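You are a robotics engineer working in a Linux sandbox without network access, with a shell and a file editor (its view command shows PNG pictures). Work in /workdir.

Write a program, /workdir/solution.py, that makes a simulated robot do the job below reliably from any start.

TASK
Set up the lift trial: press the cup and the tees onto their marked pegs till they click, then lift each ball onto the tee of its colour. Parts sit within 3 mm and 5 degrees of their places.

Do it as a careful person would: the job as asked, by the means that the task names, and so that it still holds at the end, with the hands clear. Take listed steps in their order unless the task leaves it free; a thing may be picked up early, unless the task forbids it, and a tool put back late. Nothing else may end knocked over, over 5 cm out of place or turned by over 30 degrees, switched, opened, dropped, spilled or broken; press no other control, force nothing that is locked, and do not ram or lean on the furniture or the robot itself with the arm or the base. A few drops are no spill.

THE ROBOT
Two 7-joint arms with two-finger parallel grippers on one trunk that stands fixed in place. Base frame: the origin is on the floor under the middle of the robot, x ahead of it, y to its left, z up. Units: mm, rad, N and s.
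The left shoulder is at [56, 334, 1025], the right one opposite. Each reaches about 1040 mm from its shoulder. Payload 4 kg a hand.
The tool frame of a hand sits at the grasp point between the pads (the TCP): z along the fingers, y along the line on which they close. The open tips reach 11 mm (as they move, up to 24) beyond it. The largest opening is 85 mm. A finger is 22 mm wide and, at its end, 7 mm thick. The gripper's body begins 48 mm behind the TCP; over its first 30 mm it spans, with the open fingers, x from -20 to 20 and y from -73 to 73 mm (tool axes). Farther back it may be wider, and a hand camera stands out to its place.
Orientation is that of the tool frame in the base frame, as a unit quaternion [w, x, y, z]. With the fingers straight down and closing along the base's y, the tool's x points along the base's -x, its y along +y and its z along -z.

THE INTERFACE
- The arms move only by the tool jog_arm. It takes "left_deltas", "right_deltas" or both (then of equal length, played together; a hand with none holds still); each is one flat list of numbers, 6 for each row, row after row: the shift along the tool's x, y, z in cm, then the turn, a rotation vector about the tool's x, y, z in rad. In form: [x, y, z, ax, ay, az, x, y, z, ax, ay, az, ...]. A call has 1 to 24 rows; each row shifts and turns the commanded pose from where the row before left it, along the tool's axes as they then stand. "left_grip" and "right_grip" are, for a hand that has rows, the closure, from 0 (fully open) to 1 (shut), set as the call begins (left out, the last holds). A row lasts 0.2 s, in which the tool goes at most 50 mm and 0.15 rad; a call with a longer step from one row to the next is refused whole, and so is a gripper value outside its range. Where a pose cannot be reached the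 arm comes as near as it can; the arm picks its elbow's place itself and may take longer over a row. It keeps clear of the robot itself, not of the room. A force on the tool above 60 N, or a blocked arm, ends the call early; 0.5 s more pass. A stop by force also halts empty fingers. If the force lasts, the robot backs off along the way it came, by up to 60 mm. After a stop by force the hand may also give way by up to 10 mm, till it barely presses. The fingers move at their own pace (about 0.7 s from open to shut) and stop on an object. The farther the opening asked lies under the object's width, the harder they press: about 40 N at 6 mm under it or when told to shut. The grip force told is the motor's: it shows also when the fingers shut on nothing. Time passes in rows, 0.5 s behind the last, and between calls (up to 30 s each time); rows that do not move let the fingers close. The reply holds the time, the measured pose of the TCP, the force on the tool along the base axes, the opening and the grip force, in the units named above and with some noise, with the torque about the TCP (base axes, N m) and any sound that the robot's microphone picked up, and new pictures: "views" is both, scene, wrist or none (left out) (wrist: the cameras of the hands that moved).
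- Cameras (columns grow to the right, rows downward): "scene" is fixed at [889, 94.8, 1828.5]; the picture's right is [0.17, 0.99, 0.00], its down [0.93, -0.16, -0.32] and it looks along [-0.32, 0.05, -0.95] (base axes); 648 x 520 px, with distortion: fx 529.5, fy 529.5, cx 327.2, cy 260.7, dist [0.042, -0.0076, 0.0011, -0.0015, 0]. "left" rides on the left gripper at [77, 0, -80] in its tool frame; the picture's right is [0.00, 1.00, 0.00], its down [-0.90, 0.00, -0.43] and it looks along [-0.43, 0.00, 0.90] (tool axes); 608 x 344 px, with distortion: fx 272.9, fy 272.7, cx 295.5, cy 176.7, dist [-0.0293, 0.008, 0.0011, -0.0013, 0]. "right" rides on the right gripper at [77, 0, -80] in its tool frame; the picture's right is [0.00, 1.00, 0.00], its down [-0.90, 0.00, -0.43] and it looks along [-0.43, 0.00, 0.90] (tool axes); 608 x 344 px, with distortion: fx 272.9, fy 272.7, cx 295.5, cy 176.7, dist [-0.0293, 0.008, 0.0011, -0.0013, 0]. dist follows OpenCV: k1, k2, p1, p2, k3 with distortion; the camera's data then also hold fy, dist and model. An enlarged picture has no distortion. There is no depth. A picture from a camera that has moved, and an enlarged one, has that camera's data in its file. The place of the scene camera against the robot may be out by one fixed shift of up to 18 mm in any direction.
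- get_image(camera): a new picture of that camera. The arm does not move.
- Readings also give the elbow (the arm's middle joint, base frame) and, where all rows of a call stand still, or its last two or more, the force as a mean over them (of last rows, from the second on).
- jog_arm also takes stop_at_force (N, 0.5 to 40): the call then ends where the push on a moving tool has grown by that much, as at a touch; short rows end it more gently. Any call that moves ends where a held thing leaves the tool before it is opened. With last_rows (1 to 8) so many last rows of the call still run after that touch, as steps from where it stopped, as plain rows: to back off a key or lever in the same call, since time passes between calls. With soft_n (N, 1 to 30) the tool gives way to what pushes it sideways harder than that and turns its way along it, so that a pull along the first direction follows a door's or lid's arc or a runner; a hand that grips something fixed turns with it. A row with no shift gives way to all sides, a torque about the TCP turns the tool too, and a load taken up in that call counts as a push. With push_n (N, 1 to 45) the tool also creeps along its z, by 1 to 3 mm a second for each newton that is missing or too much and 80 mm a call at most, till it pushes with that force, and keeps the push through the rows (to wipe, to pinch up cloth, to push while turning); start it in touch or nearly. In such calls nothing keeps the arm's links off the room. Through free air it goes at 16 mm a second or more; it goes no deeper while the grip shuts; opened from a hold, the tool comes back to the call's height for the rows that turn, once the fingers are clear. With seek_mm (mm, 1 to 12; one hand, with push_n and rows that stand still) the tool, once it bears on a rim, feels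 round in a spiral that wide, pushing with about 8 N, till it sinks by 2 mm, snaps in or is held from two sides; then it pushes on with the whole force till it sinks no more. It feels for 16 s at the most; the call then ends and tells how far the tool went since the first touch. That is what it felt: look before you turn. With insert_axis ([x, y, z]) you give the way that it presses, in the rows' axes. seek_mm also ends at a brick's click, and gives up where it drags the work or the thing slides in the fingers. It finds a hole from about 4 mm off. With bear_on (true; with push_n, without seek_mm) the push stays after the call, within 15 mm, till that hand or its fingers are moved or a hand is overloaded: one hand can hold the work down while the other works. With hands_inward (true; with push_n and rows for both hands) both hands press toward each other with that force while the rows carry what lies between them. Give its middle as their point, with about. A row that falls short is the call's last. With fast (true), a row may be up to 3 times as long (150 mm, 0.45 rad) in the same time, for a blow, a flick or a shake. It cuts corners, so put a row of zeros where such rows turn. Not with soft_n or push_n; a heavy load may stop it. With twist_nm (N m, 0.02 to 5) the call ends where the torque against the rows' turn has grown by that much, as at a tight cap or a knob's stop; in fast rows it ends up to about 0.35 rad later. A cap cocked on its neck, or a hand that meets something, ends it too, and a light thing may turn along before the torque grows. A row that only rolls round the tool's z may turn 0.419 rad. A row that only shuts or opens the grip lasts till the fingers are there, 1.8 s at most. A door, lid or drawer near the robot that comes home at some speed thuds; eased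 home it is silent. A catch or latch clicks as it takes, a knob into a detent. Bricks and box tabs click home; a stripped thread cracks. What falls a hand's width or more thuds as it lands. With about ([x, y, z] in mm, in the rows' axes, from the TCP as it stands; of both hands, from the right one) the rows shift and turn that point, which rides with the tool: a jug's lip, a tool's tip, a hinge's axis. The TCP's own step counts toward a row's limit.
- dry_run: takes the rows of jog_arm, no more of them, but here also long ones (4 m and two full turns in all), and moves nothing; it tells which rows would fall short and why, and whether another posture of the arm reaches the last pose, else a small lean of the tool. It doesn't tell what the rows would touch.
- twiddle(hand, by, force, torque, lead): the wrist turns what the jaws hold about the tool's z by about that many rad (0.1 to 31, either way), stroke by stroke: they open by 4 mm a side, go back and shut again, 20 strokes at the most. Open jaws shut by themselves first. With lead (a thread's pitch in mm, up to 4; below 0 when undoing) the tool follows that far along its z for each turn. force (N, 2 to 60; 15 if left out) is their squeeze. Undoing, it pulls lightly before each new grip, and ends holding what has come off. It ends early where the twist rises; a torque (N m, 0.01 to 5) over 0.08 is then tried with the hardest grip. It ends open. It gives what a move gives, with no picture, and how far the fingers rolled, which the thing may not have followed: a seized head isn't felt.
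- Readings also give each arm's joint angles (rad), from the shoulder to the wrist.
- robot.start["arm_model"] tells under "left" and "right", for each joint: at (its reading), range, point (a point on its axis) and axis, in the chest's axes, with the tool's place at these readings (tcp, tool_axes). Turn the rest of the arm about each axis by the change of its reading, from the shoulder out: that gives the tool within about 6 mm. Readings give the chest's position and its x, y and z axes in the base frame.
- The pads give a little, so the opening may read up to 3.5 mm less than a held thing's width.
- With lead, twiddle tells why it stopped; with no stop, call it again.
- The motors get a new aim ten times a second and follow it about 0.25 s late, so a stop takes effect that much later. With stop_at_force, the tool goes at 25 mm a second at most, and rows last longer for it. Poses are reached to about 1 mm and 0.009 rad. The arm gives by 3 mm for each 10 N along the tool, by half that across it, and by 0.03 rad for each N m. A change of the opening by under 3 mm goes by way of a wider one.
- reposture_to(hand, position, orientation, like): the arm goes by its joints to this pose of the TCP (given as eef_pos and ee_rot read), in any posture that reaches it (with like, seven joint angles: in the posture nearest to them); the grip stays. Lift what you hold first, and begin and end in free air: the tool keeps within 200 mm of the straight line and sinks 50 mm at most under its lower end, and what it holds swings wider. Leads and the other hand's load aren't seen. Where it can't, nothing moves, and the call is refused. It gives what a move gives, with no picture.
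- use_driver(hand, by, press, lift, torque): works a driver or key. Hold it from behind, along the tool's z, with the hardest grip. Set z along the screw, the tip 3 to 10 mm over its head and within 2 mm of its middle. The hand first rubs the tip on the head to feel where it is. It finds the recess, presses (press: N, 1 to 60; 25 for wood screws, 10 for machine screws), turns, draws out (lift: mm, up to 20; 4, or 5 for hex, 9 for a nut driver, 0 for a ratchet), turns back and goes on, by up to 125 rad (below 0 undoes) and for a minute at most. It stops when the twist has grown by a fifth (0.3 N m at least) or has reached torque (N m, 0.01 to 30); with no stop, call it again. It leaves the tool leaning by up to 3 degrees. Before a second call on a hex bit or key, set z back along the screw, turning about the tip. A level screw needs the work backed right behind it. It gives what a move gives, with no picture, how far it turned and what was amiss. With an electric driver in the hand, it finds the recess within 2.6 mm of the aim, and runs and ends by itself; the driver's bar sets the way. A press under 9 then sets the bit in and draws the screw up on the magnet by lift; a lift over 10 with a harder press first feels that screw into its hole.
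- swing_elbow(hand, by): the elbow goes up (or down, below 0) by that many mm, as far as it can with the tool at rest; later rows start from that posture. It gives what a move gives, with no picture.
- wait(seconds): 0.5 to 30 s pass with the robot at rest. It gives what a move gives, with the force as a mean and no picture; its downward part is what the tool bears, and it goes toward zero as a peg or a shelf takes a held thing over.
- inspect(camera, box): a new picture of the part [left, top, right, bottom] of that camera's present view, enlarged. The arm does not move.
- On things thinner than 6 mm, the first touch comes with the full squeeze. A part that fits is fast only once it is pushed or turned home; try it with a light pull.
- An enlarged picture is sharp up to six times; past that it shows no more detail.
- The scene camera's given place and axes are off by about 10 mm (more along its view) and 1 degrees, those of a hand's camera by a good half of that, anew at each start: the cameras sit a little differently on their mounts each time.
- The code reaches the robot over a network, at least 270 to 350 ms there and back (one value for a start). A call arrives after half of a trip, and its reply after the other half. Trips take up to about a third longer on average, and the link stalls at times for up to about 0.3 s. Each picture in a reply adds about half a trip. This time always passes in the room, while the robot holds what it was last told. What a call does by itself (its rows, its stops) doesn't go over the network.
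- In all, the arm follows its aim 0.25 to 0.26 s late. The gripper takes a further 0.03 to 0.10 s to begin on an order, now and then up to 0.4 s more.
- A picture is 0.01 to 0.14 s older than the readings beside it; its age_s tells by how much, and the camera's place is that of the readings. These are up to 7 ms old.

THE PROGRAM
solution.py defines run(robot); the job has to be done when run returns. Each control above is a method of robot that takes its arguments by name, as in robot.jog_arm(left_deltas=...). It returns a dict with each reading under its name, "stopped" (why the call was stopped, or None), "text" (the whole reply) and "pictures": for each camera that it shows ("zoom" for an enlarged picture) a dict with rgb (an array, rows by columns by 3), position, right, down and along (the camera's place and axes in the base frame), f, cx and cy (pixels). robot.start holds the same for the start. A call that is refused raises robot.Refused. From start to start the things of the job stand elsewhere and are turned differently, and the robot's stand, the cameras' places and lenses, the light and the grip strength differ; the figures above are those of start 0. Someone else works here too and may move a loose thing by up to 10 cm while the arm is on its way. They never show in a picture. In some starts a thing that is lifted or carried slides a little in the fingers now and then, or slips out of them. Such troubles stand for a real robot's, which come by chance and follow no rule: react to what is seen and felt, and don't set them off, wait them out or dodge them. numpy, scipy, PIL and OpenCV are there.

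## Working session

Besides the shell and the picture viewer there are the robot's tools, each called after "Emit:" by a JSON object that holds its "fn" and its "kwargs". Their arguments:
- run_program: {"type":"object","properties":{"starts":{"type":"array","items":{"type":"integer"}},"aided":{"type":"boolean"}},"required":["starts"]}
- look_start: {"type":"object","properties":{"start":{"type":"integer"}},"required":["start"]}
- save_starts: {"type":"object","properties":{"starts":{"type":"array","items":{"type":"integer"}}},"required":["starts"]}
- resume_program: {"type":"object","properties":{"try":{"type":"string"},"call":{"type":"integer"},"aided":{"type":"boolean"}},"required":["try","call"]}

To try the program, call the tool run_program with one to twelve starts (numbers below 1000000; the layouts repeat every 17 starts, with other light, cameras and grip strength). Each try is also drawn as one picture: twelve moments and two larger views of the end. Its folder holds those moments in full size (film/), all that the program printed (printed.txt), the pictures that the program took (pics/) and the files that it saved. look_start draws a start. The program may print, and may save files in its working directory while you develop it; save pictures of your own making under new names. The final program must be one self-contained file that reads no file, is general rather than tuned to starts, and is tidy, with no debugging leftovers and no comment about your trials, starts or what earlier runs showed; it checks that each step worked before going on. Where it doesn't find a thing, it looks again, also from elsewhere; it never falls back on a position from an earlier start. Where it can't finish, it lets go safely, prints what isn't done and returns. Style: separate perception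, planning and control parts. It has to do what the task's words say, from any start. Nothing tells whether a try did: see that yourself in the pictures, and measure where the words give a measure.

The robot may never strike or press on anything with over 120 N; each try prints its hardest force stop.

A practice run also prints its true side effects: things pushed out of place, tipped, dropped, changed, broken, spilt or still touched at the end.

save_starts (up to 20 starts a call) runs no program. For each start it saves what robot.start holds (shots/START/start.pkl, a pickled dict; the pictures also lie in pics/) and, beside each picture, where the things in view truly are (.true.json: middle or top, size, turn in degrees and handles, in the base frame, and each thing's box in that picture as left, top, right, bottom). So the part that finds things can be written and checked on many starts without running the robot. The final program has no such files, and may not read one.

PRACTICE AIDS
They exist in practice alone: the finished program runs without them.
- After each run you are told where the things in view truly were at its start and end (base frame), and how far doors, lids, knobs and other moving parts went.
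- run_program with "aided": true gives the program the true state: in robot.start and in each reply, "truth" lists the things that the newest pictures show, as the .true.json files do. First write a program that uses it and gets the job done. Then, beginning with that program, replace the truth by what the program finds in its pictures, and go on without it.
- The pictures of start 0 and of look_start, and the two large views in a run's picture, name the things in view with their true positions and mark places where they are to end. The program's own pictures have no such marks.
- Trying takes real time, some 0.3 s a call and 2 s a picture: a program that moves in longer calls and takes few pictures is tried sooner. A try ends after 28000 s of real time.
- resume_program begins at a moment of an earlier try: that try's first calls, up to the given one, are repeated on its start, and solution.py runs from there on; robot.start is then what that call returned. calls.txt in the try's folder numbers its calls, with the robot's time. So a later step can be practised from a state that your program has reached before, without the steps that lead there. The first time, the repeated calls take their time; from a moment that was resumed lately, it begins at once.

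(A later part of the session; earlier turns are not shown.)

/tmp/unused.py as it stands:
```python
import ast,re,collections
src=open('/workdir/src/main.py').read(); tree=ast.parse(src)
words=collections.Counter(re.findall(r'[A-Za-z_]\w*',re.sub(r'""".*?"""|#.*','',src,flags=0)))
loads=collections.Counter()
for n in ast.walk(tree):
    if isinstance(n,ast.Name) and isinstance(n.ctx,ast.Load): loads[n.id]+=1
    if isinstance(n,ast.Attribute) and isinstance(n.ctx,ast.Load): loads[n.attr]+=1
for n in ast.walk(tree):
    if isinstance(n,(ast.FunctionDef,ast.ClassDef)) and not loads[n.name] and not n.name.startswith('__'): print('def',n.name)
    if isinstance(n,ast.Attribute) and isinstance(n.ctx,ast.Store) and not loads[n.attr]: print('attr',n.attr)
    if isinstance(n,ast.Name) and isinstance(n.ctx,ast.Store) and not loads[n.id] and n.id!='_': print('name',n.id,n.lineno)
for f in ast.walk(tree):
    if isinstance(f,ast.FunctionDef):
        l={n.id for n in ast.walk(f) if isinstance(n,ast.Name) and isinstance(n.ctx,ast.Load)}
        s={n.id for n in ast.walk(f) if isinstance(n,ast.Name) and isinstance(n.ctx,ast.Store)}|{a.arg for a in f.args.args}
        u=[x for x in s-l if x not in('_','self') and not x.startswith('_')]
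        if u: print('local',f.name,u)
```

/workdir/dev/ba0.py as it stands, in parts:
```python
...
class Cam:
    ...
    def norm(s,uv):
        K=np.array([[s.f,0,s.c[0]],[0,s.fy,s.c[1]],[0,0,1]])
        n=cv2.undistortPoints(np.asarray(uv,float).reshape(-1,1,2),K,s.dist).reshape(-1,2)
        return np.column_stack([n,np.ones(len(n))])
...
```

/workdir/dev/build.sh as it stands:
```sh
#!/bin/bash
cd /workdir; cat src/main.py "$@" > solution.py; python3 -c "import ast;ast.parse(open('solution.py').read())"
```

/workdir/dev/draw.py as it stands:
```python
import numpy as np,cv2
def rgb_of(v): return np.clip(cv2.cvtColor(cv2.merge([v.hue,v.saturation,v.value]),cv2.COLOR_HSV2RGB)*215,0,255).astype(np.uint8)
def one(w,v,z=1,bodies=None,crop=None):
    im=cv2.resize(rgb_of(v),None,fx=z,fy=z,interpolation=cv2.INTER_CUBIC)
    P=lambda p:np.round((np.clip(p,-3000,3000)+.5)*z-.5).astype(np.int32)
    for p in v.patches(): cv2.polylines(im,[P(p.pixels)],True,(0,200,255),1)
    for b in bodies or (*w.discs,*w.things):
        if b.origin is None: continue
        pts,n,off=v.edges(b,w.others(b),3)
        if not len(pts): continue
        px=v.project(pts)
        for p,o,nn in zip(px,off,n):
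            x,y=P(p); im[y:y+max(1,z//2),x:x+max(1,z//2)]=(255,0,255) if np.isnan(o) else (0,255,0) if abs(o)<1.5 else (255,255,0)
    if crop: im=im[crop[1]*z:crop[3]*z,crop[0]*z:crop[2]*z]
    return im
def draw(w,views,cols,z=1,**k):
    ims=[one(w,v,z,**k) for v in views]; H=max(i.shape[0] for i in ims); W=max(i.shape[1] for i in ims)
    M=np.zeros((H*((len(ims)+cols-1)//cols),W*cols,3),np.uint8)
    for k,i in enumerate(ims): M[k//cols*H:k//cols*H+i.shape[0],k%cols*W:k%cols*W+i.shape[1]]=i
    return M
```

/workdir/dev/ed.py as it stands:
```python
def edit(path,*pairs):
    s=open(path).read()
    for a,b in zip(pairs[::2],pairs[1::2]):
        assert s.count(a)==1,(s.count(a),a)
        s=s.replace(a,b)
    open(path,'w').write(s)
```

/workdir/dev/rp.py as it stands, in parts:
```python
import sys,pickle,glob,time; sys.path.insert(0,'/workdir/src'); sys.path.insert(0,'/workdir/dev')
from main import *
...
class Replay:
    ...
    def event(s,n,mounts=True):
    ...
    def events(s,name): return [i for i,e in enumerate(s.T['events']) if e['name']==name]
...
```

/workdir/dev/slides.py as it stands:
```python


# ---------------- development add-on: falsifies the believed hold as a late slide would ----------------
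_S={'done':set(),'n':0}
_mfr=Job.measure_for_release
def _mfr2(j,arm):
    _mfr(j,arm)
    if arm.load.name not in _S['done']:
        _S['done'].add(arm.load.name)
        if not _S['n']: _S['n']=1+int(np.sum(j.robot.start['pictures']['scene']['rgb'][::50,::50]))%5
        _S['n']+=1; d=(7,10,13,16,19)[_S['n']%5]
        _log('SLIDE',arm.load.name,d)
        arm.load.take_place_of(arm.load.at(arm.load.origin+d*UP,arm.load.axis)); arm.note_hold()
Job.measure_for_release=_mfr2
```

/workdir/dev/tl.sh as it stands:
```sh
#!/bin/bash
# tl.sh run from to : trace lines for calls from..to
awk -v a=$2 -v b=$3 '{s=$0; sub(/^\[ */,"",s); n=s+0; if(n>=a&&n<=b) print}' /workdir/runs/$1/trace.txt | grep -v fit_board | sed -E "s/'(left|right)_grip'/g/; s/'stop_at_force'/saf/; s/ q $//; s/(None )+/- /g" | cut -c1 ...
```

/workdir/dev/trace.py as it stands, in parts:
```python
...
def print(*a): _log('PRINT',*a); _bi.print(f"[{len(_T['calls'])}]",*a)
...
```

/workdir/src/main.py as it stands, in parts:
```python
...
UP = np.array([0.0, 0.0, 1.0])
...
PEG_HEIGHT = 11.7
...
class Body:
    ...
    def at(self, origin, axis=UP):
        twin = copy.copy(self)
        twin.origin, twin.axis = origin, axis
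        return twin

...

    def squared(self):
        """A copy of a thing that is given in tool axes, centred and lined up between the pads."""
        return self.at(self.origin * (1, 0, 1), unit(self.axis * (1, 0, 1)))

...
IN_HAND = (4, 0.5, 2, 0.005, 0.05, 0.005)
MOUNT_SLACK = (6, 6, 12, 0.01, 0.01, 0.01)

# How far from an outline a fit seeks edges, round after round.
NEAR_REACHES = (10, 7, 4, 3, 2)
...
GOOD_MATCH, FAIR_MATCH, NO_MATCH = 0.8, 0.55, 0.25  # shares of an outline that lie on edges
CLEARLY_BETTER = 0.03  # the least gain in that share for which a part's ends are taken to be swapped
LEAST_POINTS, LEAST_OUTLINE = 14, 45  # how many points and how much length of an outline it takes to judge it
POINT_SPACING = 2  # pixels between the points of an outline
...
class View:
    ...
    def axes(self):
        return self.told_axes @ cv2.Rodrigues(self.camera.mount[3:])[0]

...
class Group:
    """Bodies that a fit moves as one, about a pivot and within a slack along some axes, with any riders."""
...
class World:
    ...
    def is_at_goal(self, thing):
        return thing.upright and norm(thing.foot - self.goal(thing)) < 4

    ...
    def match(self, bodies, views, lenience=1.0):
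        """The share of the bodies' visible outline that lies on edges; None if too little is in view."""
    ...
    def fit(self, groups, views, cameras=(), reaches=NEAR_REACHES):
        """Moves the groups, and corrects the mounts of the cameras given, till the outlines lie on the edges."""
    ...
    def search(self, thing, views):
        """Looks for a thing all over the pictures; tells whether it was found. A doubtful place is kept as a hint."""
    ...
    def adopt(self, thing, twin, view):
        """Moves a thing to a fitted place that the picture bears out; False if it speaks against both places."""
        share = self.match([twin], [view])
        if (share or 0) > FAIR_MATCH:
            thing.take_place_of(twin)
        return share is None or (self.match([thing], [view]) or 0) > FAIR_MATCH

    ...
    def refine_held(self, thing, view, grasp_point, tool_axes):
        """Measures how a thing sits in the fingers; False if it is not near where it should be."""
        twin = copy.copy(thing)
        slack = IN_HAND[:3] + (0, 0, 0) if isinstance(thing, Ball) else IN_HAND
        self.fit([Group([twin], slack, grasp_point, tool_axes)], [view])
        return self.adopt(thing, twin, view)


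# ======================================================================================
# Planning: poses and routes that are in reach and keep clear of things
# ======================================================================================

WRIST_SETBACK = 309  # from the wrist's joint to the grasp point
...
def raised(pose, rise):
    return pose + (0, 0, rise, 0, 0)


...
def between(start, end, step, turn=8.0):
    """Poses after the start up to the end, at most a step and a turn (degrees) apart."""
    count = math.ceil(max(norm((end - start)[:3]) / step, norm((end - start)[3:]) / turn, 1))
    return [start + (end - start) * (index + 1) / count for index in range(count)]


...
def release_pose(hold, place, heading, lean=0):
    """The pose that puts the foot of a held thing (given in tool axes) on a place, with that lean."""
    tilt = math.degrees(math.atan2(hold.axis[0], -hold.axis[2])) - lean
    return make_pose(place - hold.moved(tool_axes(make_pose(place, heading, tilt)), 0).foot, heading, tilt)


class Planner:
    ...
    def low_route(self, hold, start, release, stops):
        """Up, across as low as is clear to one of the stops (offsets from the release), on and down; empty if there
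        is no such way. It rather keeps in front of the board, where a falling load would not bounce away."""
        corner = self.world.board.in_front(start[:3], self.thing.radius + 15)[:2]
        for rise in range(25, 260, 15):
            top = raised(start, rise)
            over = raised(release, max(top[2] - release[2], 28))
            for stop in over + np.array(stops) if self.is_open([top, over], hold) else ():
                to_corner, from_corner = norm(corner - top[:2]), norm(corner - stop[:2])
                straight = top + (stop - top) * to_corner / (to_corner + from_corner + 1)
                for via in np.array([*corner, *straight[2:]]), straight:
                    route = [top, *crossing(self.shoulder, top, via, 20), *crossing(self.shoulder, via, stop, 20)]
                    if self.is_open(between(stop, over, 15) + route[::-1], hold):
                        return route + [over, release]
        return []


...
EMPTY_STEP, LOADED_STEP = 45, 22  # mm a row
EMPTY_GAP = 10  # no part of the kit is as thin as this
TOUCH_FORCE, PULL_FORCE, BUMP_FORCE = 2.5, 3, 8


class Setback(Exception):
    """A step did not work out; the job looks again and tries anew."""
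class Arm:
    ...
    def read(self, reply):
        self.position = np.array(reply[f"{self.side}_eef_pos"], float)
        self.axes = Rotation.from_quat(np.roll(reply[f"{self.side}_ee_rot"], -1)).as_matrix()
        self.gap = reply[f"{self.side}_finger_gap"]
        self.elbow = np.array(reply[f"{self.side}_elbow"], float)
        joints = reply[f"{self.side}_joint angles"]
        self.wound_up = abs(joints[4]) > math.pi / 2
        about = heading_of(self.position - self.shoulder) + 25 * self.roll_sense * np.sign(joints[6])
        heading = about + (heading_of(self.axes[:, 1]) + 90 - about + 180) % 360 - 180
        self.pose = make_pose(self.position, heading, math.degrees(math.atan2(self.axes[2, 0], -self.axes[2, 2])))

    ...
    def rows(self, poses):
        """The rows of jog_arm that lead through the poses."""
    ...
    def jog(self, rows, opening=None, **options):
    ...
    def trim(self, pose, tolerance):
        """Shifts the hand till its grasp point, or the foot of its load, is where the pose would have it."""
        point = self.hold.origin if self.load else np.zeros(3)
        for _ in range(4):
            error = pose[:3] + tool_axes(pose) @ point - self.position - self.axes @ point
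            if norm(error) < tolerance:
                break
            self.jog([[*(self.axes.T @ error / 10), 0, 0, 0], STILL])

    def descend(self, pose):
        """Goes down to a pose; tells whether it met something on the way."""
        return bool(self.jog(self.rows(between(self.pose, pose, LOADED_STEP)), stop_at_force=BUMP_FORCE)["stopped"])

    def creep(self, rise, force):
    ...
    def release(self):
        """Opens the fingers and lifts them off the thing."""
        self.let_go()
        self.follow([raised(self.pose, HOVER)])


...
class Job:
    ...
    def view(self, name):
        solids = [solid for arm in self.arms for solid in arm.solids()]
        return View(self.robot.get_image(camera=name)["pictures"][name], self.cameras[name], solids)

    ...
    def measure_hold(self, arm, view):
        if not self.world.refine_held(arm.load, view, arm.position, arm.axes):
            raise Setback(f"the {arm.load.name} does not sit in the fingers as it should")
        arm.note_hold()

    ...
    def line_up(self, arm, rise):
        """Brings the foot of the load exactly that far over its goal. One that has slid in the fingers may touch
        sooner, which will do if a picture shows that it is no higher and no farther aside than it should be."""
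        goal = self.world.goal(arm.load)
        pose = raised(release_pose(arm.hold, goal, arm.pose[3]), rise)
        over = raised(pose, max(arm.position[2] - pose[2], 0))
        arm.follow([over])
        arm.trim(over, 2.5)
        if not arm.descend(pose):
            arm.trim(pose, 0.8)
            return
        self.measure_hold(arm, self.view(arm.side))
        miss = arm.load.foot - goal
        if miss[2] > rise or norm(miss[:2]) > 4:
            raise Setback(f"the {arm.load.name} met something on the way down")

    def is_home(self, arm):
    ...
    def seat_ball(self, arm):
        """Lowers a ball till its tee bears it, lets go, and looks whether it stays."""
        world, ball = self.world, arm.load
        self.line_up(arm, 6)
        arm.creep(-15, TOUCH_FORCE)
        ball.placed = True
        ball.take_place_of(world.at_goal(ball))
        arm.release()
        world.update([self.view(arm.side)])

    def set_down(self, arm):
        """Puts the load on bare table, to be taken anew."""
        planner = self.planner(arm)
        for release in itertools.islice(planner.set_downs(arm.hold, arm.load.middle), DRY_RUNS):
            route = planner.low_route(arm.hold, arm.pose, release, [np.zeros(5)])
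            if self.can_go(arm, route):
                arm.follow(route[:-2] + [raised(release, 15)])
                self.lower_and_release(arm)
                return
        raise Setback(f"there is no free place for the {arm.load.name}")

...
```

```bash
cd /workdir; cat > /tmp/e7.py <<'EOF'
import sys; sys.path.insert(0,'/workdir/dev')
from ed import edit
edit('/workdir/src/main.py',
'''MOUNT_SLACK = (6, 6, 12, 0.01, 0.01, 0.01)
''','''MOUNT_SLACK = (6, 6, 12, 0.01, 0.01, 0.01)
MOST_SAG = 20  # how far a load may slide down in the fingers
''',
'''        """Measures how a thing sits in the fingers; False if it is not near where it should be."""
        twin = copy.copy(thing)
        slack = IN_HAND[:3] + (0, 0, 0) if isinstance(thing, Ball) else IN_HAND
        self.fit([Group([twin], slack, grasp_point, tool_axes)], [view])
        return self.adopt(thing, twin, view)
''','''        """Measures how a thing sits in the fingers; False if it is not near where it should be."""
        slack = IN_HAND[:3] + (0, 0, 0) if isinstance(thing, Ball) else IN_HAND
        best, best_share = None, -1
        for sag in np.linspace(0, MOST_SAG, 3):
            twin = thing.lowered(sag)
            self.fit([Group([twin], slack, grasp_point, tool_axes)], [view])
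            share = self.match([twin], [view]) or 0
            if share > best_share + CLEARLY_BETTER:
                best, best_share = twin, share
        return self.adopt(thing, best, view)
''',
'''CLEARLY_BETTER = 0.03  # the least gain in that share for which a part's ends are taken to be swapped
''','''CLEARLY_BETTER = 0.03  # the least gain in that share for which a less likely fit is preferred
''',
'''    def squared(self):
''','''    def lowered(self, drop, up=UP):
        return self.at(self.origin - drop * up, self.axis)

    def squared(self):
''')
EOF
python3 /tmp/e7.py; cat > dev/t_held.py <<'EOF'
from rp import *
runs=sorted(d for p in sys.argv[2:] for d in glob.glob('/workdir/runs/'+p))[int(sys.argv[1])::2]
res={}
for d in runs:
    R=Replay(d)
    for n in R.events('refine_held'):
        w,a,k=R.event(n); t=R.e['truth'].get(a[0].name)
        if not t: continue
        th=a[0]; o,ax=th.origin,th.axis; e0=th.middle-t['centre']
        for up in (0,8,14,20,26):
            th.origin,th.axis=o+(up-(e0[2] if up else 0))*UP,ax
            ok=w.refine_held(*a); err=th.middle-t['centre']
            kind='ball' if 'ball' in th.name else th.name
            good=ok and abs(err[2])<3.5 and norm(err[:2])<4.5
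            res.setdefault((kind,up),[]).append('ok' if good else 'wrong' if ok else 'fail')
            if not good and up<=20: print(d.split('/')[-1],n,th.name,up,ok,np.round(err,1),'prior',np.round(e0,1),flush=True)
for k in sorted(res): print(k,{x:res[k].count(x) for x in set(res[k])})
EOF
(dev/py dev/t_held.py 0 '023*' '024*' '029*' > /tmp/h0.txt & dev/py dev/t_held.py 1 '023*' '024*' '029*' > /tmp/h1.txt; wait); cat /tmp/h0.txt /tmp/h1.txt | grep -v "^(" | head -60; cat /tmp/h0.txt /tmp/h1.txt | grep "^(" | grep "wrong\|fail"
```

```text
023_start170 18 red tee 8 True [-0.4 -1.7  3.9] prior [-1.2 -1.4 -0.9]
023_start170 18 red tee 20 True [-0.3 -1.6  4.9] prior [-1.2 -1.4 -0.9]
023_start172 18 red tee 8 True [0.7 0.  4.8] prior [-0.8 -0.6 -1.8]
023_start172 25 yellow tee 8 True [ 1.2 -0.8  3.9] prior [-0.1 -0.7 -1.2]
023_start172 25 yellow tee 14 True [ 1.8 -0.5  8. ] prior [-0.1 -0.7 -1.2]
023_start172 25 yellow tee 20 True [ 1.5 -0.7  5.5] prior [-0.1 -0.7 -1.2]
023_start172 32 green tee 8 True [ 0.6 -0.2  3.9] prior [-0.1 -0.5 -1.2]
023_start172 32 green tee 20 True [ 0.9 -0.   6.1] prior [-0.1 -0.5 -1.2]
023_start174 18 red tee 8 True [-0.9 -1.1  5.9] prior [-1.1 -0.9  1.7]
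023_start174 18 red tee 14 True [-0.7 -0.8  7.7] prior [-1.1 -0.9  1.7]
023_start174 18 red tee 20 True [-0.2 -0.3 11.2] prior [-1.1 -0.9  1.7]
023_start174 25 yellow tee 8 True [-1.1 -1.   4.2] prior [-1.6 -1.4  1.3]
023_start174 25 yellow tee 14 True [-0.5 -0.3  7.8] prior [-1.6 -1.4  1.3]
023_start174 25 yellow tee 20 True [-0.1  0.1 10.3] prior [-1.6 -1.4  1.3]
023_start174 32 green tee 8 True [-1.2 -1.2  3.7] prior [-2.3 -0.9  1.4]
023_start174 32 green tee 14 True [-0.7 -0.8  6.8] prior [-2.3 -0.9  1.4]
023_start174 32 green tee 20 True [-1.1 -1.1  4.2] prior [-2.3 -0.9  1.4]
023_start174 56 purple tee 20 True [-1.6 -0.8  4.1] prior [-2.  -1.2  1.7]
023_start176 18 red tee 8 True [1.5 0.2 4.8] prior [0.3 0.5 0.5]
023_start176 18 red tee 14 True [1.9 0.5 9. ] prior [0.3 0.5 0.5]
023_start176 18 red tee 20 True [1.6 0.3 6.1] prior [0.3 0.5 0.5]
023_start176 25 yellow tee 14 True [2.6 0.3 8. ] prior [0.9 0.  1.3]
023_start176 25 yellow tee 20 True [ 2.1 -0.1  5. ] prior [0.9 0.  1.3]
023_start176 32 green tee 14 True [2.9 0.1 9.2] prior [1.5 0.5 0.4]
023_start176 32 green tee 20 True [ 2.2 -0.3  5.1] prior [1.5 0.5 0.4]
023_start176 39 blue tee 14 True [ 2.  -0.   3.8] prior [ 1.6  0.6 -0.5]
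023_start178 18 red tee 8 True [ 1.2 -0.1  5. ] prior [ 0.4 -0.9  0.3]
023_start178 18 red tee 20 True [ 1.4 -0.1  6.4] prior [ 0.4 -0.9  0.3]
023_start178 25 yellow tee 20 True [0.5 0.4 5.5] prior [-0.2 -0.3 -0.4]
023_start178 32 green tee 20 True [0.5 0.2 3.6] prior [0.6 0.  5.5]
023_start180 18 red tee 14 True [ 0.  -1.1  3.9] prior [ 0.1 -0.4 -0.3]
023_start180 25 yellow tee 8 True [ 0.2 -0.5  4.3] prior [-0.8  0.2 -0.2]
023_start180 25 yellow tee 14 True [ 0.9 -0.8  7.8] prior [-0.8  0.2 -0.2]
023_start180 25 yellow tee 20 True [ 1.6 -1.1 11.6] prior [-0.8  0.2 -0.2]
023_start180 32 green tee 14 True [ 0.5 -1.5  7.2] prior [-0.6 -0.6 -0.3]
023_start180 32 green tee 20 True [-0.1 -1.1  4.1] prior [-0.6 -0.6 -0.3]
024_start120 18 red tee 8 True [-0.2 -0.7  4.2] prior [-0.4 -0.5 -0.5]
024_start120 18 red tee 14 True [-0.2 -0.6  5.5] prior [-0.4 -0.5 -0.5]
024_start120 18 red tee 20 True [-0.2 -0.7  4.1] prior [-0.4 -0.5 -0.5]
024_start120 25 yellow tee 8 True [0.5 0.2 3.6] prior [-0.9  0.6 -0.3]
024_start120 25 yellow tee 14 True [0.7 0.5 6. ] prior [-0.9  0.6 -0.3]
024_start120 25 yellow tee 20 True [0.7 0.3 5.3] prior [-0.9  0.6 -0.3]
024_start120 32 green tee 14 True [ 0.7 -0.8  4.9] prior [0.6 0.1 0.5]
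024_start120 32 green tee 20 True [ 0.5 -0.8  4. ] prior [0.6 0.1 0.5]
024_start155 18 red tee 8 True [0.5 0.1 4.9] prior [-0.8 -0.9 -0.6]
024_start155 18 red tee 14 True [0.5 0.2 6.4] prior [-0.8 -0.9 -0.6]
024_start155 18 red tee 20 True [0.5 0.2 6.1] prior [-0.8 -0.9 -0.6]
024_start155 25 yellow tee 8 True [ 1.  -0.6  4.3] prior [-0.9 -0.9 -0.5]
024_start155 25 yellow tee 20 True [ 1.2 -0.4  5.6] prior [-0.9 -0.9 -0.5]
024_start176 18 red tee 14 True [2.8 0.1 8.7] prior [0.9 0.  0.4]
024_start176 18 red tee 20 True [ 2.4 -0.2  5.1] prior [0.9 0.  0.4]
024_start176 25 yellow tee 8 True [ 1.8 -0.2  3.9] prior [1.3 0.6 1.1]
024_start176 25 yellow tee 14 True [2.5 0.2 7.7] prior [1.3 0.6 1.1]
024_start176 25 yellow tee 20 True [ 2.  -0.1  5. ] prior [1.3 0.6 1.1]
024_start176 32 green tee 14 True [3.2 0.3 8.5] prior [1.3 0.3 0.9]
024_start176 32 green tee 20 True [ 2.6 -0.   5.1] prior [1.3 0.3 0.9]
024_start176 39 blue tee 14 True [ 2.4 -0.6  4.3] prior [ 1.6 -0.2  0.4]
029_start174 18 red tee 8 True [-0.3  0.1  4.4] prior [-0.8 -1.   0.9]
029_start174 18 red tee 14 True [-0.1  0.4  6.7] prior [-0.8 -1.   0.9]
029_start174 18 red tee 20 True [0.2 0.8 9.7] prior [-0.8 -1.   0.9]
('blue tee', 14) {'wrong': 2, 'ok': 9}
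('cup', 8) {'wrong': 1, 'ok': 11}
('cup', 14) {'wrong': 1, 'ok': 11}
('cup', 20) {'wrong': 1, 'ok': 11}
('cup', 26) {'wrong': 2, 'ok': 10}
('green tee', 8) {'wrong': 2, 'ok': 9}
('green tee', 14) {'wrong': 6, 'ok': 5}
('green tee', 20) {'wrong': 7, 'ok': 4}
('green tee', 26) {'wrong': 2, 'ok': 9}
('purple tee', 20) {'wrong': 1, 'ok': 10}
('purple tee', 26) {'wrong': 1, 'ok': 10}
('red tee', 0) {'fail': 1, 'ok': 12}
('red tee', 8) {'wrong': 9, 'ok': 4}
('red tee', 14) {'wrong': 9, 'ok': 4}
('red tee', 20) {'fail': 1, 'wrong': 9, 'ok': 3}
('red tee', 26) {'fail': 1, 'wrong': 9, 'ok': 3}
('yellow tee', 8) {'wrong': 7, 'ok': 4}
('yellow tee', 14) {'wrong': 7, 'ok': 4}
('yellow tee', 20) {'wrong': 10, 'ok': 1}
('yellow tee', 26) {'wrong': 5, 'ok': 6}
('blue tee', 14) {'ok': 9, 'wrong': 2}
('green tee', 8) {'ok': 9, 'wrong': 2}
('green tee', 14) {'ok': 6, 'wrong': 5}
('green tee', 20) {'ok': 9, 'wrong': 2}
('green tee', 26) {'ok': 10, 'wrong': 1}
('purple tee', 14) {'ok': 10, 'wrong': 1}
('red tee', 8) {'ok': 5, 'wrong': 5}
('red tee', 14) {'ok': 4, 'wrong': 6}
('red tee', 20) {'ok': 3, 'wrong': 7}
('red tee', 26) {'ok': 3, 'wrong': 7}
('yellow tee', 8) {'ok': 7, 'wrong': 5}
('yellow tee', 14) {'ok': 3, 'wrong': 9}
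('yellow tee', 20) {'ok': 2, 'wrong': 10}
('yellow tee', 26) {'ok': 9, 'wrong': 3}
```

```bash
cd /workdir; cat > /tmp/e8.py <<'EOF'
import sys; sys.path.insert(0,'/workdir/dev')
from ed import edit
edit('/workdir/src/main.py',
'''        self.elbow = np.array(reply[f"{self.side}_elbow"], float)
''','''        self.borne = reply[f"{self.side}_wrist_force"][2] > BEARING_FORCE  # whether the hand or its load rests on something
        self.elbow = np.array(reply[f"{self.side}_elbow"], float)
'''.replace("  # whether the hand or its load rests on something","  # whether it rests on something"),
'''TOUCH_FORCE, PULL_FORCE, BUMP_FORCE = 2.5, 3, 8
''','''TOUCH_FORCE, PULL_FORCE, BEARING_FORCE, BUMP_FORCE = 2.5, 3, 3, 8
''',
'''            if norm(error) < tolerance:
''','''            if norm(error) < tolerance or self.borne:
''',
'''        return bool(self.jog(self.rows(between(self.pose, pose, LOADED_STEP)), stop_at_force=BUMP_FORCE)["stopped"])
''','''        reply = self.jog(self.rows(between(self.pose, pose, LOADED_STEP)), stop_at_force=BUMP_FORCE)
        return bool(reply["stopped"]) or self.borne
''',
'''        """Brings the foot of the load exactly that far over its goal. One that has slid in the fingers may touch
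        sooner, which will do if a picture shows that it is no higher and no farther aside than it should be."""
        goal = self.world.goal(arm.load)
        pose = raised(release_pose(arm.hold, goal, arm.pose[3]), rise)
''','''        """Brings the foot of the load exactly that far over its goal; False if it touches sooner, as it will
        after sliding in the fingers."""
        pose = raised(release_pose(arm.hold, self.world.goal(arm.load), arm.pose[3]), rise)
''',
'''        if not arm.descend(pose):
            arm.trim(pose, 0.8)
            return
        self.measure_hold(arm, self.view(arm.side))
        miss = arm.load.foot - goal
        if miss[2] > rise or norm(miss[:2]) > 4:
            raise Setback(f"the {arm.load.name} met something on the way down")
''','''        if arm.descend(pose):
            return False
        arm.trim(pose, 0.8)
        return True
''',
'''        self.line_up(arm, 6)
''','''        if not self.line_up(arm, 6):
            self.measure_hold(arm, self.view(arm.side))
            if not world.is_at_goal(ball):
                raise Setback(f"the {ball.name} met something on its way down")
''',
'''            over = raised(release, max(top[2] - release[2], 28))
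''','''            over = raised(release, max(top[2] - release[2], PEG_HEIGHT + MOST_SAG + 2))
''',
'''        """Puts the load on bare table, to be taken anew."""
        planner = self.planner(arm)
''','''        """Puts the load on bare table, to be taken anew. It may hang lower than is known."""
        planner, sagging = self.planner(arm), arm.hold.lowered(MOST_SAG, arm.axes[2])
''',
'''            route = planner.low_route(arm.hold, arm.pose, release, [np.zeros(5)])
''','''            route = planner.low_route(sagging, arm.pose, release, [np.zeros(5)])
''')
EOF
python3 /tmp/e8.py; awk 'length>120' src/main.py; python3 /tmp/unused.py; python3 - <<'EOF'
import pickle,glob,numpy as np
F=[]
for f in sorted(glob.glob('/workdir/runs/02[346]*/trace.pkl')):
    for n,k,r in pickle.load(open(f,'rb'))['calls']:
        if n=='jog_arm' and 'push_n' not in k and k.get('stop_at_force',8)==8:
            s='left' if 'left_deltas' in k else 'right'
            F.append(r[s+'_wrist_force'][2])
F=np.array(F); print(len(F),F.std(),np.sort(F)[-12:])
EOF
dev/build.sh dev/trace.py dev/slides.py; sed -n '/def line_up/,/def lower_and_release/p' src/main.py
```

```text
def run
2880 0.5734280535434795 [1.7 1.9 1.9 1.9 2.  2.1 2.1 2.5 2.7 2.8 3.  3. ]
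    def line_up(self, arm, rise):
        """Brings the foot of the load exactly that far over its goal; False if it touches sooner, as it will
        after sliding in the fingers."""
        pose = raised(release_pose(arm.hold, self.world.goal(arm.load), arm.pose[3]), rise)
        over = raised(pose, max(arm.position[2] - pose[2], 0))
        arm.follow([over])
        arm.trim(over, 2.5)
        if arm.descend(pose):
            return False
        arm.trim(pose, 0.8)
        return True

    def is_home(self, arm):
        """Whether the held part is on its peg by two of three signs: it has clicked, is down, resists a pull."""
        signs = arm.clicked, arm.load.origin[2] < self.world.goal(arm.load)[2] + PEG_HEIGHT / 2
        return all(signs) or any(signs) and arm.load_is_fast()

    def click_home(self, arm):
        """Presses a part onto its peg; if that fails, measures again and feels more widely."""
        world, part = self.world, arm.load
        for press in PRESSES:
            if not world.is_at_goal(part):
                self.line_up(arm, PEG_HEIGHT + 3)
            arm.press(*press)
            if self.is_home(arm):
                part.placed = True
                part.take_place_of(world.at_goal(part))
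                arm.release()
                return
            print(f"The {part.name} did not click.")
            rise = world.goal(part)[2] + PEG_HEIGHT + 4 - part.origin[2]
            arm.follow([raised(arm.pose, rise)], stop_at_force=BUMP_FORCE)
            if press == PRESSES[-1] or not self.carry(arm):
                break
        raise Setback(f"the {part.name} does not go onto its peg")

    def seat_ball(self, arm):
        """Lowers a ball till its tee bears it, lets go, and looks whether it stays."""
        world, ball = self.world, arm.load
        if not self.line_up(arm, 6):
            self.measure_hold(arm, self.view(arm.side))
            if not world.is_at_goal(ball):
                raise Setback(f"the {ball.name} met something on its way down")
        arm.creep(-15, TOUCH_FORCE)
        ball.placed = True
        ball.take_place_of(world.at_goal(ball))
        arm.release()
        world.update([self.view(arm.side)])

    def set_down(self, arm):
        """Puts the load on bare table, to be taken anew. It may hang lower than is known."""
        planner, sagging = self.planner(arm), arm.hold.lowered(MOST_SAG, arm.axes[2])
        for release in itertools.islice(planner.set_downs(arm.hold, arm.load.middle), DRY_RUNS):
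            route = planner.low_route(sagging, arm.pose, release, [np.zeros(5)])
            if self.can_go(arm, route):
                arm.follow(route[:-2] + [raised(release, 15)])
                self.lower_and_release(arm)
                return
        raise Setback(f"there is no free place for the {arm.load.name}")

    def lower_and_release(self, arm):
```

Emit:
{"fn": "run_program", "kwargs": {"starts": [182,183,185,186,155,187], "aided": true}}

```text
start 182: the program ran to its end; ended at 493 s after 277 calls; force stops 0; side effects: none; picture: runs/030_start182/film.png
truly, at the start (base frame, mm): trial board middle [733.0, 14.0, 741.0], turned -88.0 degrees; practice ball middle [688.0, 307.0, 764.0], turned 172.0 degrees; practice ball middle [627.0, 285.0, 764.0], turned 172.0 degrees; practice ball middle [697.0, 366.0, 764.0], turned 172.0 degrees; practice ball middle [635.0, 345.0, 764.0], turned 172.0 degrees; practice ball middle [680.0, 248.0, 764.0], turned 172.0 degrees; red tee middle [642.0, 41.0, 748.0], turned -89.0 degrees; yellow tee middle [625.0, 123.0, 760.0], turned -101.0 degrees; green tee middle [635.0, -111.0, 773.0], turned -111.0 degrees; blue tee middle [754.0, -259.0, 785.0], turned -102.0 degrees; purple tee middle [660.0, -341.0, 798.0], turned -72.0 degrees; catch cup middle [618.0, -227.0, 763.0], turned -68.0 degrees; ball rest middle [660.0, 311.0, 738.0], turned -98.0 degrees
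truly, at the end (base frame, mm): trial board middle [733.0, 14.0, 741.0], turned -88.0 degrees; practice ball middle [731.0, 165.0, 793.0], turned 71.0 degrees; practice ball middle [734.0, 107.0, 818.0], turned -142.0 degrees; practice ball middle [736.0, 49.0, 843.0], turned 126.0 degrees; practice ball middle [738.0, -9.0, 868.0], turned 125.0 degrees; practice ball middle [741.0, -67.0, 893.0], turned 139.0 degrees; red tee middle [731.0, 165.0, 759.0], turned -85.0 degrees; yellow tee middle [734.0, 107.0, 771.0], turned -107.0 degrees; green tee middle [736.0, 49.0, 784.0], turned -103.0 degrees; blue tee middle [738.0, -9.0, 796.0], turned -81.0 degrees; purple tee middle [741.0, -67.0, 809.0], turned -50.0 degrees; catch cup middle [744.0, -135.0, 774.0], turned -62.0 degrees; ball rest middle [660.0, 312.0, 738.0], turned -98.0 degrees
truly, parts that move: space bar slides from 0 (shut) to 1 (open) mm: -0 at the start, -0 to -0 on the way, -0 at the end; laptop power button slides from 0 (shut) to 1 (open) mm: -0 at the start, -0 to -0 on the way, -0 at the end
[277] The lift trial is set up.

start 183: the program ran to its end; ended at 532 s after 289 calls; force stops 0; side effects: none; picture: runs/030_start183/film.png
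truly, at the start (base frame, mm): trial board middle [741.0, -2.0, 741.0], turned -88.0 degrees; practice ball middle [743.0, 305.0, 764.0], turned 177.0 degrees; practice ball middle [683.0, 278.0, 764.0], turned 177.0 degrees; practice ball middle [746.0, 364.0, 764.0], turned 177.0 degrees; practice ball middle [686.0, 338.0, 764.0], turned 177.0 degrees; practice ball middle [740.0, 245.0, 764.0], turned 177.0 degrees; red tee middle [631.0, -16.0, 748.0], turned -84.0 degrees; yellow tee middle [602.0, 60.0, 760.0], turned -103.0 degrees; green tee middle [637.0, -82.0, 773.0], turned -78.0 degrees; blue tee middle [739.0, -249.0, 785.0], turned -93.0 degrees; purple tee middle [652.0, -275.0, 798.0], turned -91.0 degrees; catch cup middle [630.0, -157.0, 763.0], turned -73.0 degrees; ball rest middle [714.0, 306.0, 738.0], turned -93.0 degrees
truly, at the end (base frame, mm): trial board middle [741.0, -2.0, 741.0], turned -88.0 degrees; practice ball middle [739.0, 148.0, 793.0], turned -166.0 degrees; practice ball middle [741.0, 90.0, 818.0], turned -147.0 degrees; practice ball middle [744.0, 32.0, 843.0], turned 131.0 degrees; practice ball middle [746.0, -25.0, 868.0], turned 129.0 degrees; practice ball middle [749.0, -83.0, 893.0], turned 142.0 degrees; red tee middle [739.0, 148.0, 759.0], turned -19.0 degrees; yellow tee middle [741.0, 90.0, 771.0], turned -107.0 degrees; green tee middle [744.0, 32.0, 784.0], turned -73.0 degrees; blue tee middle [746.0, -25.0, 796.0], turned -77.0 degrees; purple tee middle [749.0, -83.0, 809.0], turned -78.0 degrees; catch cup middle [752.0, -151.0, 774.0], turned -98.0 degrees; ball rest middle [714.0, 307.0, 738.0], turned -93.0 degrees
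truly, parts that move: space bar slides from 0 (shut) to 1 (open) mm: -0 at the start, -0 to -0 on the way, -0 at the end; laptop power button slides from 0 (shut) to 1 (open) mm: -0 at the start, -0 to -0 on the way, -0 at the end
[38] Setback: the cup has moved.
[45] Setback: the cup has moved.
[289] The lift trial is set up.

start 185: the program ran to its end; ended at 507 s after 276 calls; force stops 0; side effects: none; picture: runs/030_start185/film.png
truly, at the start (base frame, mm): trial board middle [730.0, -17.0, 741.0], turned -89.0 degrees; practice ball middle [768.0, 280.0, 764.0], turned -176.0 degrees; practice ball middle [712.0, 246.0, 764.0], turned -176.0 degrees; practice ball middle [765.0, 340.0, 764.0], turned -176.0 degrees; practice ball middle [709.0, 306.0, 764.0], turned -176.0 degrees; practice ball middle [772.0, 220.0, 764.0], turned -176.0 degrees; red tee middle [625.0, -53.0, 748.0], turned -70.0 degrees; yellow tee middle [616.0, 107.0, 760.0], turned -71.0 degrees; green tee middle [581.0, 19.0, 773.0], turned -88.0 degrees; blue tee middle [708.0, -245.0, 785.0], turned -65.0 degrees; purple tee middle [764.0, -320.0, 798.0], turned -95.0 degrees; catch cup middle [631.0, -268.0, 763.0], turned -115.0 degrees
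truly, at the end (base frame, mm): trial board middle [728.0, -17.0, 741.0], turned -89.0 degrees; practice ball middle [729.0, 133.0, 793.0], turned -169.0 degrees; practice ball middle [730.0, 75.0, 818.0], turned -151.0 degrees; practice ball middle [731.0, 17.0, 843.0], turned 128.0 degrees; practice ball middle [733.0, -41.0, 868.0], turned 137.0 degrees; practice ball middle [734.0, -99.0, 893.0], turned 170.0 degrees; red tee middle [729.0, 133.0, 759.0], turned -53.0 degrees; yellow tee middle [730.0, 75.0, 771.0], turned -78.0 degrees; green tee middle [731.0, 17.0, 784.0], turned -94.0 degrees; blue tee middle [733.0, -41.0, 796.0], turned -50.0 degrees; purple tee middle [734.0, -99.0, 809.0], turned -77.0 degrees; catch cup middle [736.0, -167.0, 774.0], turned -157.0 degrees; ball rest middle [739.0, 279.0, 738.0], turned -87.0 degrees
truly, parts that move: space bar slides from 0 (shut) to 1 (open) mm: -0 at the start, -0 to -0 on the way, -0 at the end
[58] Setback: the red tee has moved.
[276] The lift trial is set up.

start 186: the program ran to its end; ended at 540 s after 296 calls; force stops 0; side effects: none; picture: runs/030_start186/film.png
truly, at the start (base frame, mm): trial board middle [745.0, 0.0, 741.0], turned -90.0 degrees; practice ball middle [682.0, 328.0, 764.0], turned 149.0 degrees; practice ball middle [617.0, 332.0, 764.0], turned 149.0 degrees; practice ball middle [712.0, 379.0, 764.0], turned 149.0 degrees; practice ball middle [647.0, 383.0, 764.0], turned 149.0 degrees; practice ball middle [651.0, 276.0, 764.0], turned 149.0 degrees; red tee middle [656.0, 35.0, 748.0], turned -92.0 degrees; yellow tee middle [588.0, 65.0, 760.0], turned -100.0 degrees; green tee middle [571.0, 4.0, 773.0], turned -80.0 degrees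; blue tee middle [708.0, -256.0, 785.0], turned -70.0 degrees; purple tee middle [666.0, -329.0, 798.0], turned -58.0 degrees; catch cup middle [596.0, -196.0, 763.0], turned -68.0 degrees; ball rest middle [657.0, 343.0, 738.0], turned -121.0 degrees
truly, at the end (base frame, mm): trial board middle [744.0, 0.0, 741.0], turned -90.0 degrees; practice ball middle [748.0, 150.0, 793.0], turned 73.0 degrees; practice ball middle [748.0, 92.0, 818.0], turned -1.0 degrees; practice ball middle [748.0, 34.0, 843.0], turned 102.0 degrees; practice ball middle [749.0, -24.0, 868.0], turned 96.0 degrees; practice ball middle [749.0, -82.0, 893.0], turned 113.0 degrees; red tee middle [748.0, 150.0, 759.0], turned -168.0 degrees; yellow tee middle [748.0, 92.0, 771.0], turned -25.0 degrees; green tee middle [748.0, 34.0, 784.0], turned -76.0 degrees; blue tee middle [749.0, -24.0, 796.0], turned -74.0 degrees; purple tee middle [749.0, -82.0, 809.0], turned -35.0 degrees; catch cup middle [749.0, -150.0, 774.0], turned -67.0 degrees; ball rest middle [657.0, 341.0, 738.0], turned -121.0 degrees
truly, parts that move: space bar slides from 0 (shut) to 1 (open) mm: -0 at the start, -0 to -0 on the way, -0 at the end
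[108] Setback: the green tee slipped out of the fingers.
[296] The lift trial is set up.

start 155: the program ran to its end; ended at 530 s after 279 calls; force stops 0; side effects: none; picture: runs/030_start155/film.png
truly, at the start (base frame, mm): trial board middle [733.0, 8.0, 741.0], turned -91.0 degrees; practice ball middle [653.0, 317.0, 764.0], turned 179.0 degrees; practice ball middle [594.0, 288.0, 764.0], turned 179.0 degrees; practice ball middle [654.0, 377.0, 764.0], turned 179.0 degrees; practice ball middle [595.0, 348.0, 764.0], turned 179.0 degrees; practice ball middle [651.0, 257.0, 764.0], turned 179.0 degrees; red tee middle [637.0, -55.0, 748.0], turned -108.0 degrees; yellow tee middle [578.0, 65.0, 760.0], turned -73.0 degrees; green tee middle [570.0, -17.0, 773.0], turned -76.0 degrees; blue tee middle [758.0, -248.0, 785.0], turned -122.0 degrees; purple tee middle [739.0, -355.0, 798.0], turned -106.0 degrees; catch cup middle [590.0, -206.0, 763.0], turned -72.0 degrees; ball rest middle [624.0, 318.0, 738.0], turned -91.0 degrees
truly, at the end (base frame, mm): trial board middle [733.0, 8.0, 741.0], turned -91.0 degrees; practice ball middle [740.0, 158.0, 793.0], turned -165.0 degrees; practice ball middle [739.0, 100.0, 818.0], turned -157.0 degrees; practice ball middle [737.0, 42.0, 843.0], turned 134.0 degrees; practice ball middle [736.0, -16.0, 868.0], turned 129.0 degrees; practice ball middle [735.0, -74.0, 893.0], turned 146.0 degrees; red tee middle [740.0, 158.0, 759.0], turned -147.0 degrees; yellow tee middle [739.0, 100.0, 771.0], turned -85.0 degrees; green tee middle [737.0, 42.0, 784.0], turned -79.0 degrees; blue tee middle [736.0, -16.0, 796.0], turned -104.0 degrees; purple tee middle [735.0,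 -74.0, 809.0], turned -83.0 degrees; catch cup middle [734.0, -142.0, 774.0], turned -69.0 degrees; ball rest middle [623.0, 319.0, 738.0], turned -91.0 degrees
truly, parts that move: space bar slides from 0 (shut) to 1 (open) mm: -0 at the start, -0 to -0 on the way, -0 at the end; laptop power button slides from 0 (shut) to 1 (open) mm: -0 at the start, -0 to -0 on the way, -0 at the end
[76] Setback: the yellow tee has moved.
[279] The lift trial is set up.

start 187: the program ran to its end; ended at 502 s after 275 calls; force stops 0; side effects: none; picture: runs/030_start187/film.png
truly, at the start (base frame, mm): trial board middle [743.0, 6.0, 741.0], turned -90.0 degrees; practice ball middle [766.0, 347.0, 764.0], turned -177.0 degrees; practice ball middle [709.0, 313.0, 764.0], turned -177.0 degrees; practice ball middle [762.0, 407.0, 764.0], turned -177.0 degrees; practice ball middle [706.0, 373.0, 764.0], turned -177.0 degrees; practice ball middle [769.0, 287.0, 764.0], turned -177.0 degrees; red tee middle [655.0, 5.0, 748.0], turned -80.0 degrees; yellow tee middle [646.0, 111.0, 760.0], turned -110.0 degrees; green tee middle [591.0, 6.0, 773.0], turned -73.0 degrees; blue tee middle [764.0, -241.0, 785.0], turned -106.0 degrees; purple tee middle [696.0, -318.0, 798.0], turned -60.0 degrees; catch cup middle [602.0, -186.0, 763.0], turned -98.0 degrees; ball rest middle [737.0, 345.0, 738.0], turned -87.0 degrees
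truly, at the end (base frame, mm): trial board middle [743.0, 6.0, 741.0], turned -90.0 degrees; practice ball middle [747.0, 156.0, 793.0], turned -162.0 degrees; practice ball middle [747.0, 98.0, 818.0], turned -152.0 degrees; practice ball middle [747.0, 40.0, 843.0], turned 135.0 degrees; practice ball middle [747.0, -18.0, 868.0], turned 133.0 degrees; practice ball middle [746.0, -76.0, 893.0], turned 146.0 degrees; red tee middle [747.0, 156.0, 759.0], turned -156.0 degrees; yellow tee middle [747.0, 98.0, 771.0], turned -115.0 degrees; green tee middle [747.0, 40.0, 784.0], turned -77.0 degrees; blue tee middle [747.0, -18.0, 796.0], turned -90.0 degrees; purple tee middle [746.0, -76.0, 809.0], turned -41.0 degrees; catch cup middle [746.0, -144.0, 774.0], turned -97.0 degrees; ball rest middle [737.0, 346.0, 738.0], turned -86.0 degrees
truly, parts that move: space bar slides from 0 (shut) to 1 (open) mm: -0 at the start, -0 to -0 on the way, -0 at the end
[275] The lift trial is set up.
```

```bash
cd /workdir; cat > dev/slidesum.py <<'EOF'
import sys,re,glob
for f in sorted(g for p in sys.argv[1:] for g in glob.glob(f'/workdir/runs/{p}/trace.txt')):
    out='== '+f.split('/')[-2]; on=False; t0=0
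    for l in open(f):
        m=re.match(r'\[ *\d+ t= *([\d.]+)\]',l)
        if not m: continue
        t=float(m.group(1))
        if 'SLIDE' in l: out+='\n'+l.split('SLIDE')[1].strip()+': '; on=True
        elif on and 'jog' in l:
            o=re.search(r'\{(.*?)\}',l).group(1); z=re.search(r'\} \[.*?, .*?, (.*?)\]',l).group(1); F=re.search(r'F \[.*?, .*?, (.*?)\]',l).group(1)
            out+=(f'press{t-t0:.0f}s' if 'push' in o else 'saf'+o.split(': ')[1] if 'stop' in o else 'open' if 'grip' in o else 'mv')+f'({float(z):.0f},{float(F):.0f}'+(',STOP' if 'stopped' in l and 'push' not in o else '')+(','+re.search(r'heard: (\w+)',l).group(1) if 'heard' in l else '')+') '
            on='grip' not in o
        if 'jog' in l: t0=t
    print(out)
EOF
python3 dev/slidesum.py '030_start18[56]' '030_start155'; dev/tl.sh 030_start186 100 112 200
```

```text
== 030_start155
cup 19: mv(832,-0) saf8(800,6,snap) press8s(800,-1) saf3(800,-1,STOP) saf3(800,-2,STOP) open(800,-0) 
red tee 7: mv(816,-0) saf8(791,3) press3s(781,0,snap) saf3(781,-0,STOP) saf3(781,-2,STOP) open(781,-0) 
yellow tee 10: mv(839,0) saf8(811,-0) mv(809,0) mv(810,-0) press2s(804,0,snap) saf3(804,-0,STOP) saf3(804,-2,STOP) open(805,0) 
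green tee 13: mv(862,-1) saf8(830,-1) mv(832,-0) mv(830,1) press2s(828,1,snap) saf3(828,-1,STOP) saf3(828,-1,STOP) open(828,-0) 
blue tee 16: mv(885,-0) mv(889,-0) saf8(855,2) mv(854,3,snap) press17s(854,6) saf3(854,1,STOP) saf3(854,0,STOP) open(854,-0) 
purple tee 19: mv(912,-1) saf8(878,4,snap) press17s(878,8) saf3(878,1,STOP) saf3(878,-2,STOP) open(878,0) 
red ball 7: mv(834,0) saf8(801,1) mv(801,2) saf2.5(801,1,STOP) open(801,0) 
yellow ball 10: mv(858,-0) saf8(825,4) saf2.5(825,1,STOP) open(824,-1) 
green ball 13: mv(886,0) mv(884,0) saf8(851,-0,STOP) saf2.5(851,0,STOP) open(851,-0) 
blue ball 16: mv(912,-1) saf8(877,1,STOP) saf2.5(877,0,STOP) open(877,0) 
purple ball 19: mv(936,-0) saf8(900,1,STOP) saf2.5(900,0,STOP) open(900,-1) 
== 030_start185
cup 13: mv(832,-0) saf8(802,-0) press2s(800,0,snap) saf3(800,-1,STOP) saf3(800,-1,STOP) open(800,0) 
red tee 16: mv(816,0) saf8(783,2,snap) mv(783,2) mv(783,4) press17s(782,5) saf3(782,1,STOP) saf3(782,0,STOP) open(782,0) 
yellow tee 19: mv(836,1) saf8(803,3,snap) press6s(803,0) saf3(803,-1,STOP) saf3(803,-3,STOP) open(803,-1) 
green tee 7: mv(862,-0) saf8(836,-0) mv(836,-0) press3s(827,-0,snap) saf3(828,-2,STOP) saf3(828,-3,STOP) open(828,-1) 
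blue tee 10: mv(886,-1) saf8(859,-0) mv(858,-0) mv(858,-1) press3s(853,0,snap) saf3(853,-1,STOP) saf3(853,-3,STOP) open(853,0) 
purple tee 13: mv(909,-1) mv(912,-1) saf8(880,-1) mv(880,-1) press2s(878,0,snap) saf3(878,-2,STOP) saf3(878,-2,STOP) open(878,-0) 
red ball 16: mv(834,1) saf8(799,1,STOP) saf2.5(799,1,STOP) open(799,-0) 
yellow ball 19: mv(861,0) saf8(825,1,STOP) saf2.5(825,1,STOP) open(825,0) 
green ball 7: mv(884,0) saf8(850,0) saf2.5(850,1,STOP) open(849,-0) 
blue ball 10: mv(909,0) saf8(874,4) saf2.5(874,1,STOP) open(874,0) 
purple ball 13: mv(934,0) saf8(899,6) saf2.5(899,-0,STOP) open(899,-0) 
== 030_start186
cup 13: mv(834,1) saf8(810,0,STOP) press3s(800,1,snap) saf3(800,-1,STOP) saf3(800,-1,STOP) open(801,-0) 
red tee 16: mv(815,0) mv(816,-0) saf8(791,-0,STOP) press3s(782,2,snap) saf3(782,-0,STOP) saf3(782,-1,STOP) open(783,-1) 
yellow tee 19: mv(837,0) saf8(803,3,snap) mv(803,7) press9s(803,1) saf3(803,-0,STOP) saf3(803,-2,STOP) open(803,-1) 
green tee 7: mv(862,0) saf8(837,1) mv(836,-0) mv(835,0) mv(835,1) mv(835,-1) press3s(827,0,snap) saf3(827,-1,STOP) saf3(827,-1,STOP) open(827,0) 
blue tee 10: mv(888,-0) saf8(860,0) press3s(855,1,snap) saf3(855,-2,STOP) saf3(855,-2,STOP) open(855,-0) 
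purple tee 13: mv(910,1) saf8(886,1) mv(886,0) press2s(885,1,snap) saf3(885,-2,STOP) saf3(885,-2,STOP) open(885,-1) 
red ball 16: mv(836,-0) saf8(801,-0,STOP) saf2.5(802,1,STOP) open(801,-1) 
yellow ball 19: mv(860,-0) saf8(821,1,STOP) saf2.5(821,-0,STOP) open(821,0) 
green ball 7: mv(885,0) saf8(851,0) mv(850,-0) saf2.5(850,-0,STOP) open(850,-0) 
blue ball 10: mv(911,1) saf8(865,2) mv(865,4) saf2.5(865,2,STOP) open(864,-1) 
purple ball 13: mv(935,-1) saf8(900,5) saf2.5(900,1,STOP) open(900,1) 
[101 t=215.8] ev28 update - 0.3s  | board 0.96 | 0.92 0.93 0.96 0.85 0.94 - 0.92 0.92 0.96
[101 t=215.8] ev29 refine True 0.1s green tee:[1.0, 0.4, 0.1] match 1.00 moved [0.4, 0.8, 0.3]
[102 t=218.7] jog right 2 {} [569.5, 3.2, 866.8] gap 41.4 F [0.4, -0.3, -0.8]
[103 t=221.5] jog right 2 {saf: 8} [569.7, 2.8, 817.7] gap 41.4 F [1.3, -0.1, -0.2]
[104 t=221.5] ev30 update - 0.1s  | board 0.99 | - 0.99 - None
[104 t=221.5] ev31 refine True 0.1s green tee:[1.0, 0.3, 0.2] match 0.99 moved [-0.1, -0.1, 0.1]
[105 t=223.9] jog right 1 {g: 1.0} [570.1, 2.8, 817.2] gap 27.5 F [0.7, -0.3, -0.5]
[107 t=227.3] jog right 10 {} [663.8, -4.0, 860.6] gap 0.0 F [0.8, -0.9, 0.5] q [-0.2, 0.3, 0.4, -0.3] stopped in row 10 (right hand): the held thing left the tool; the commanded pose is now the measu
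[108 t=228.7] jog right 1 {g: 0.52} [662.6, -3.0, 860.3] gap 41.7 F [-0.2, -0.1, 0.8]
[108 t=228.7] PRINT Setback: the green tee slipped out of the fingers.
[109 t=229.9] jog right 2 {} [662.7, -3.7, 910.5] gap 41.3 F [0.5, 0.0, 0.0]
[110 t=232.3] ===== green tee
[111 t=233.7] jog right 2 {} [663.3, -3.1, 958.2] gap 41.7 F [0.1, -0.2, 0.2]
[112 t=236.9] jog right 12 {g: 0.0} [501.2, -430.7, 1023.9] gap 85.3 F [-0.1, -0.6, 0.1] q [-0.2, -0.3, 0.6, 0.5]
```

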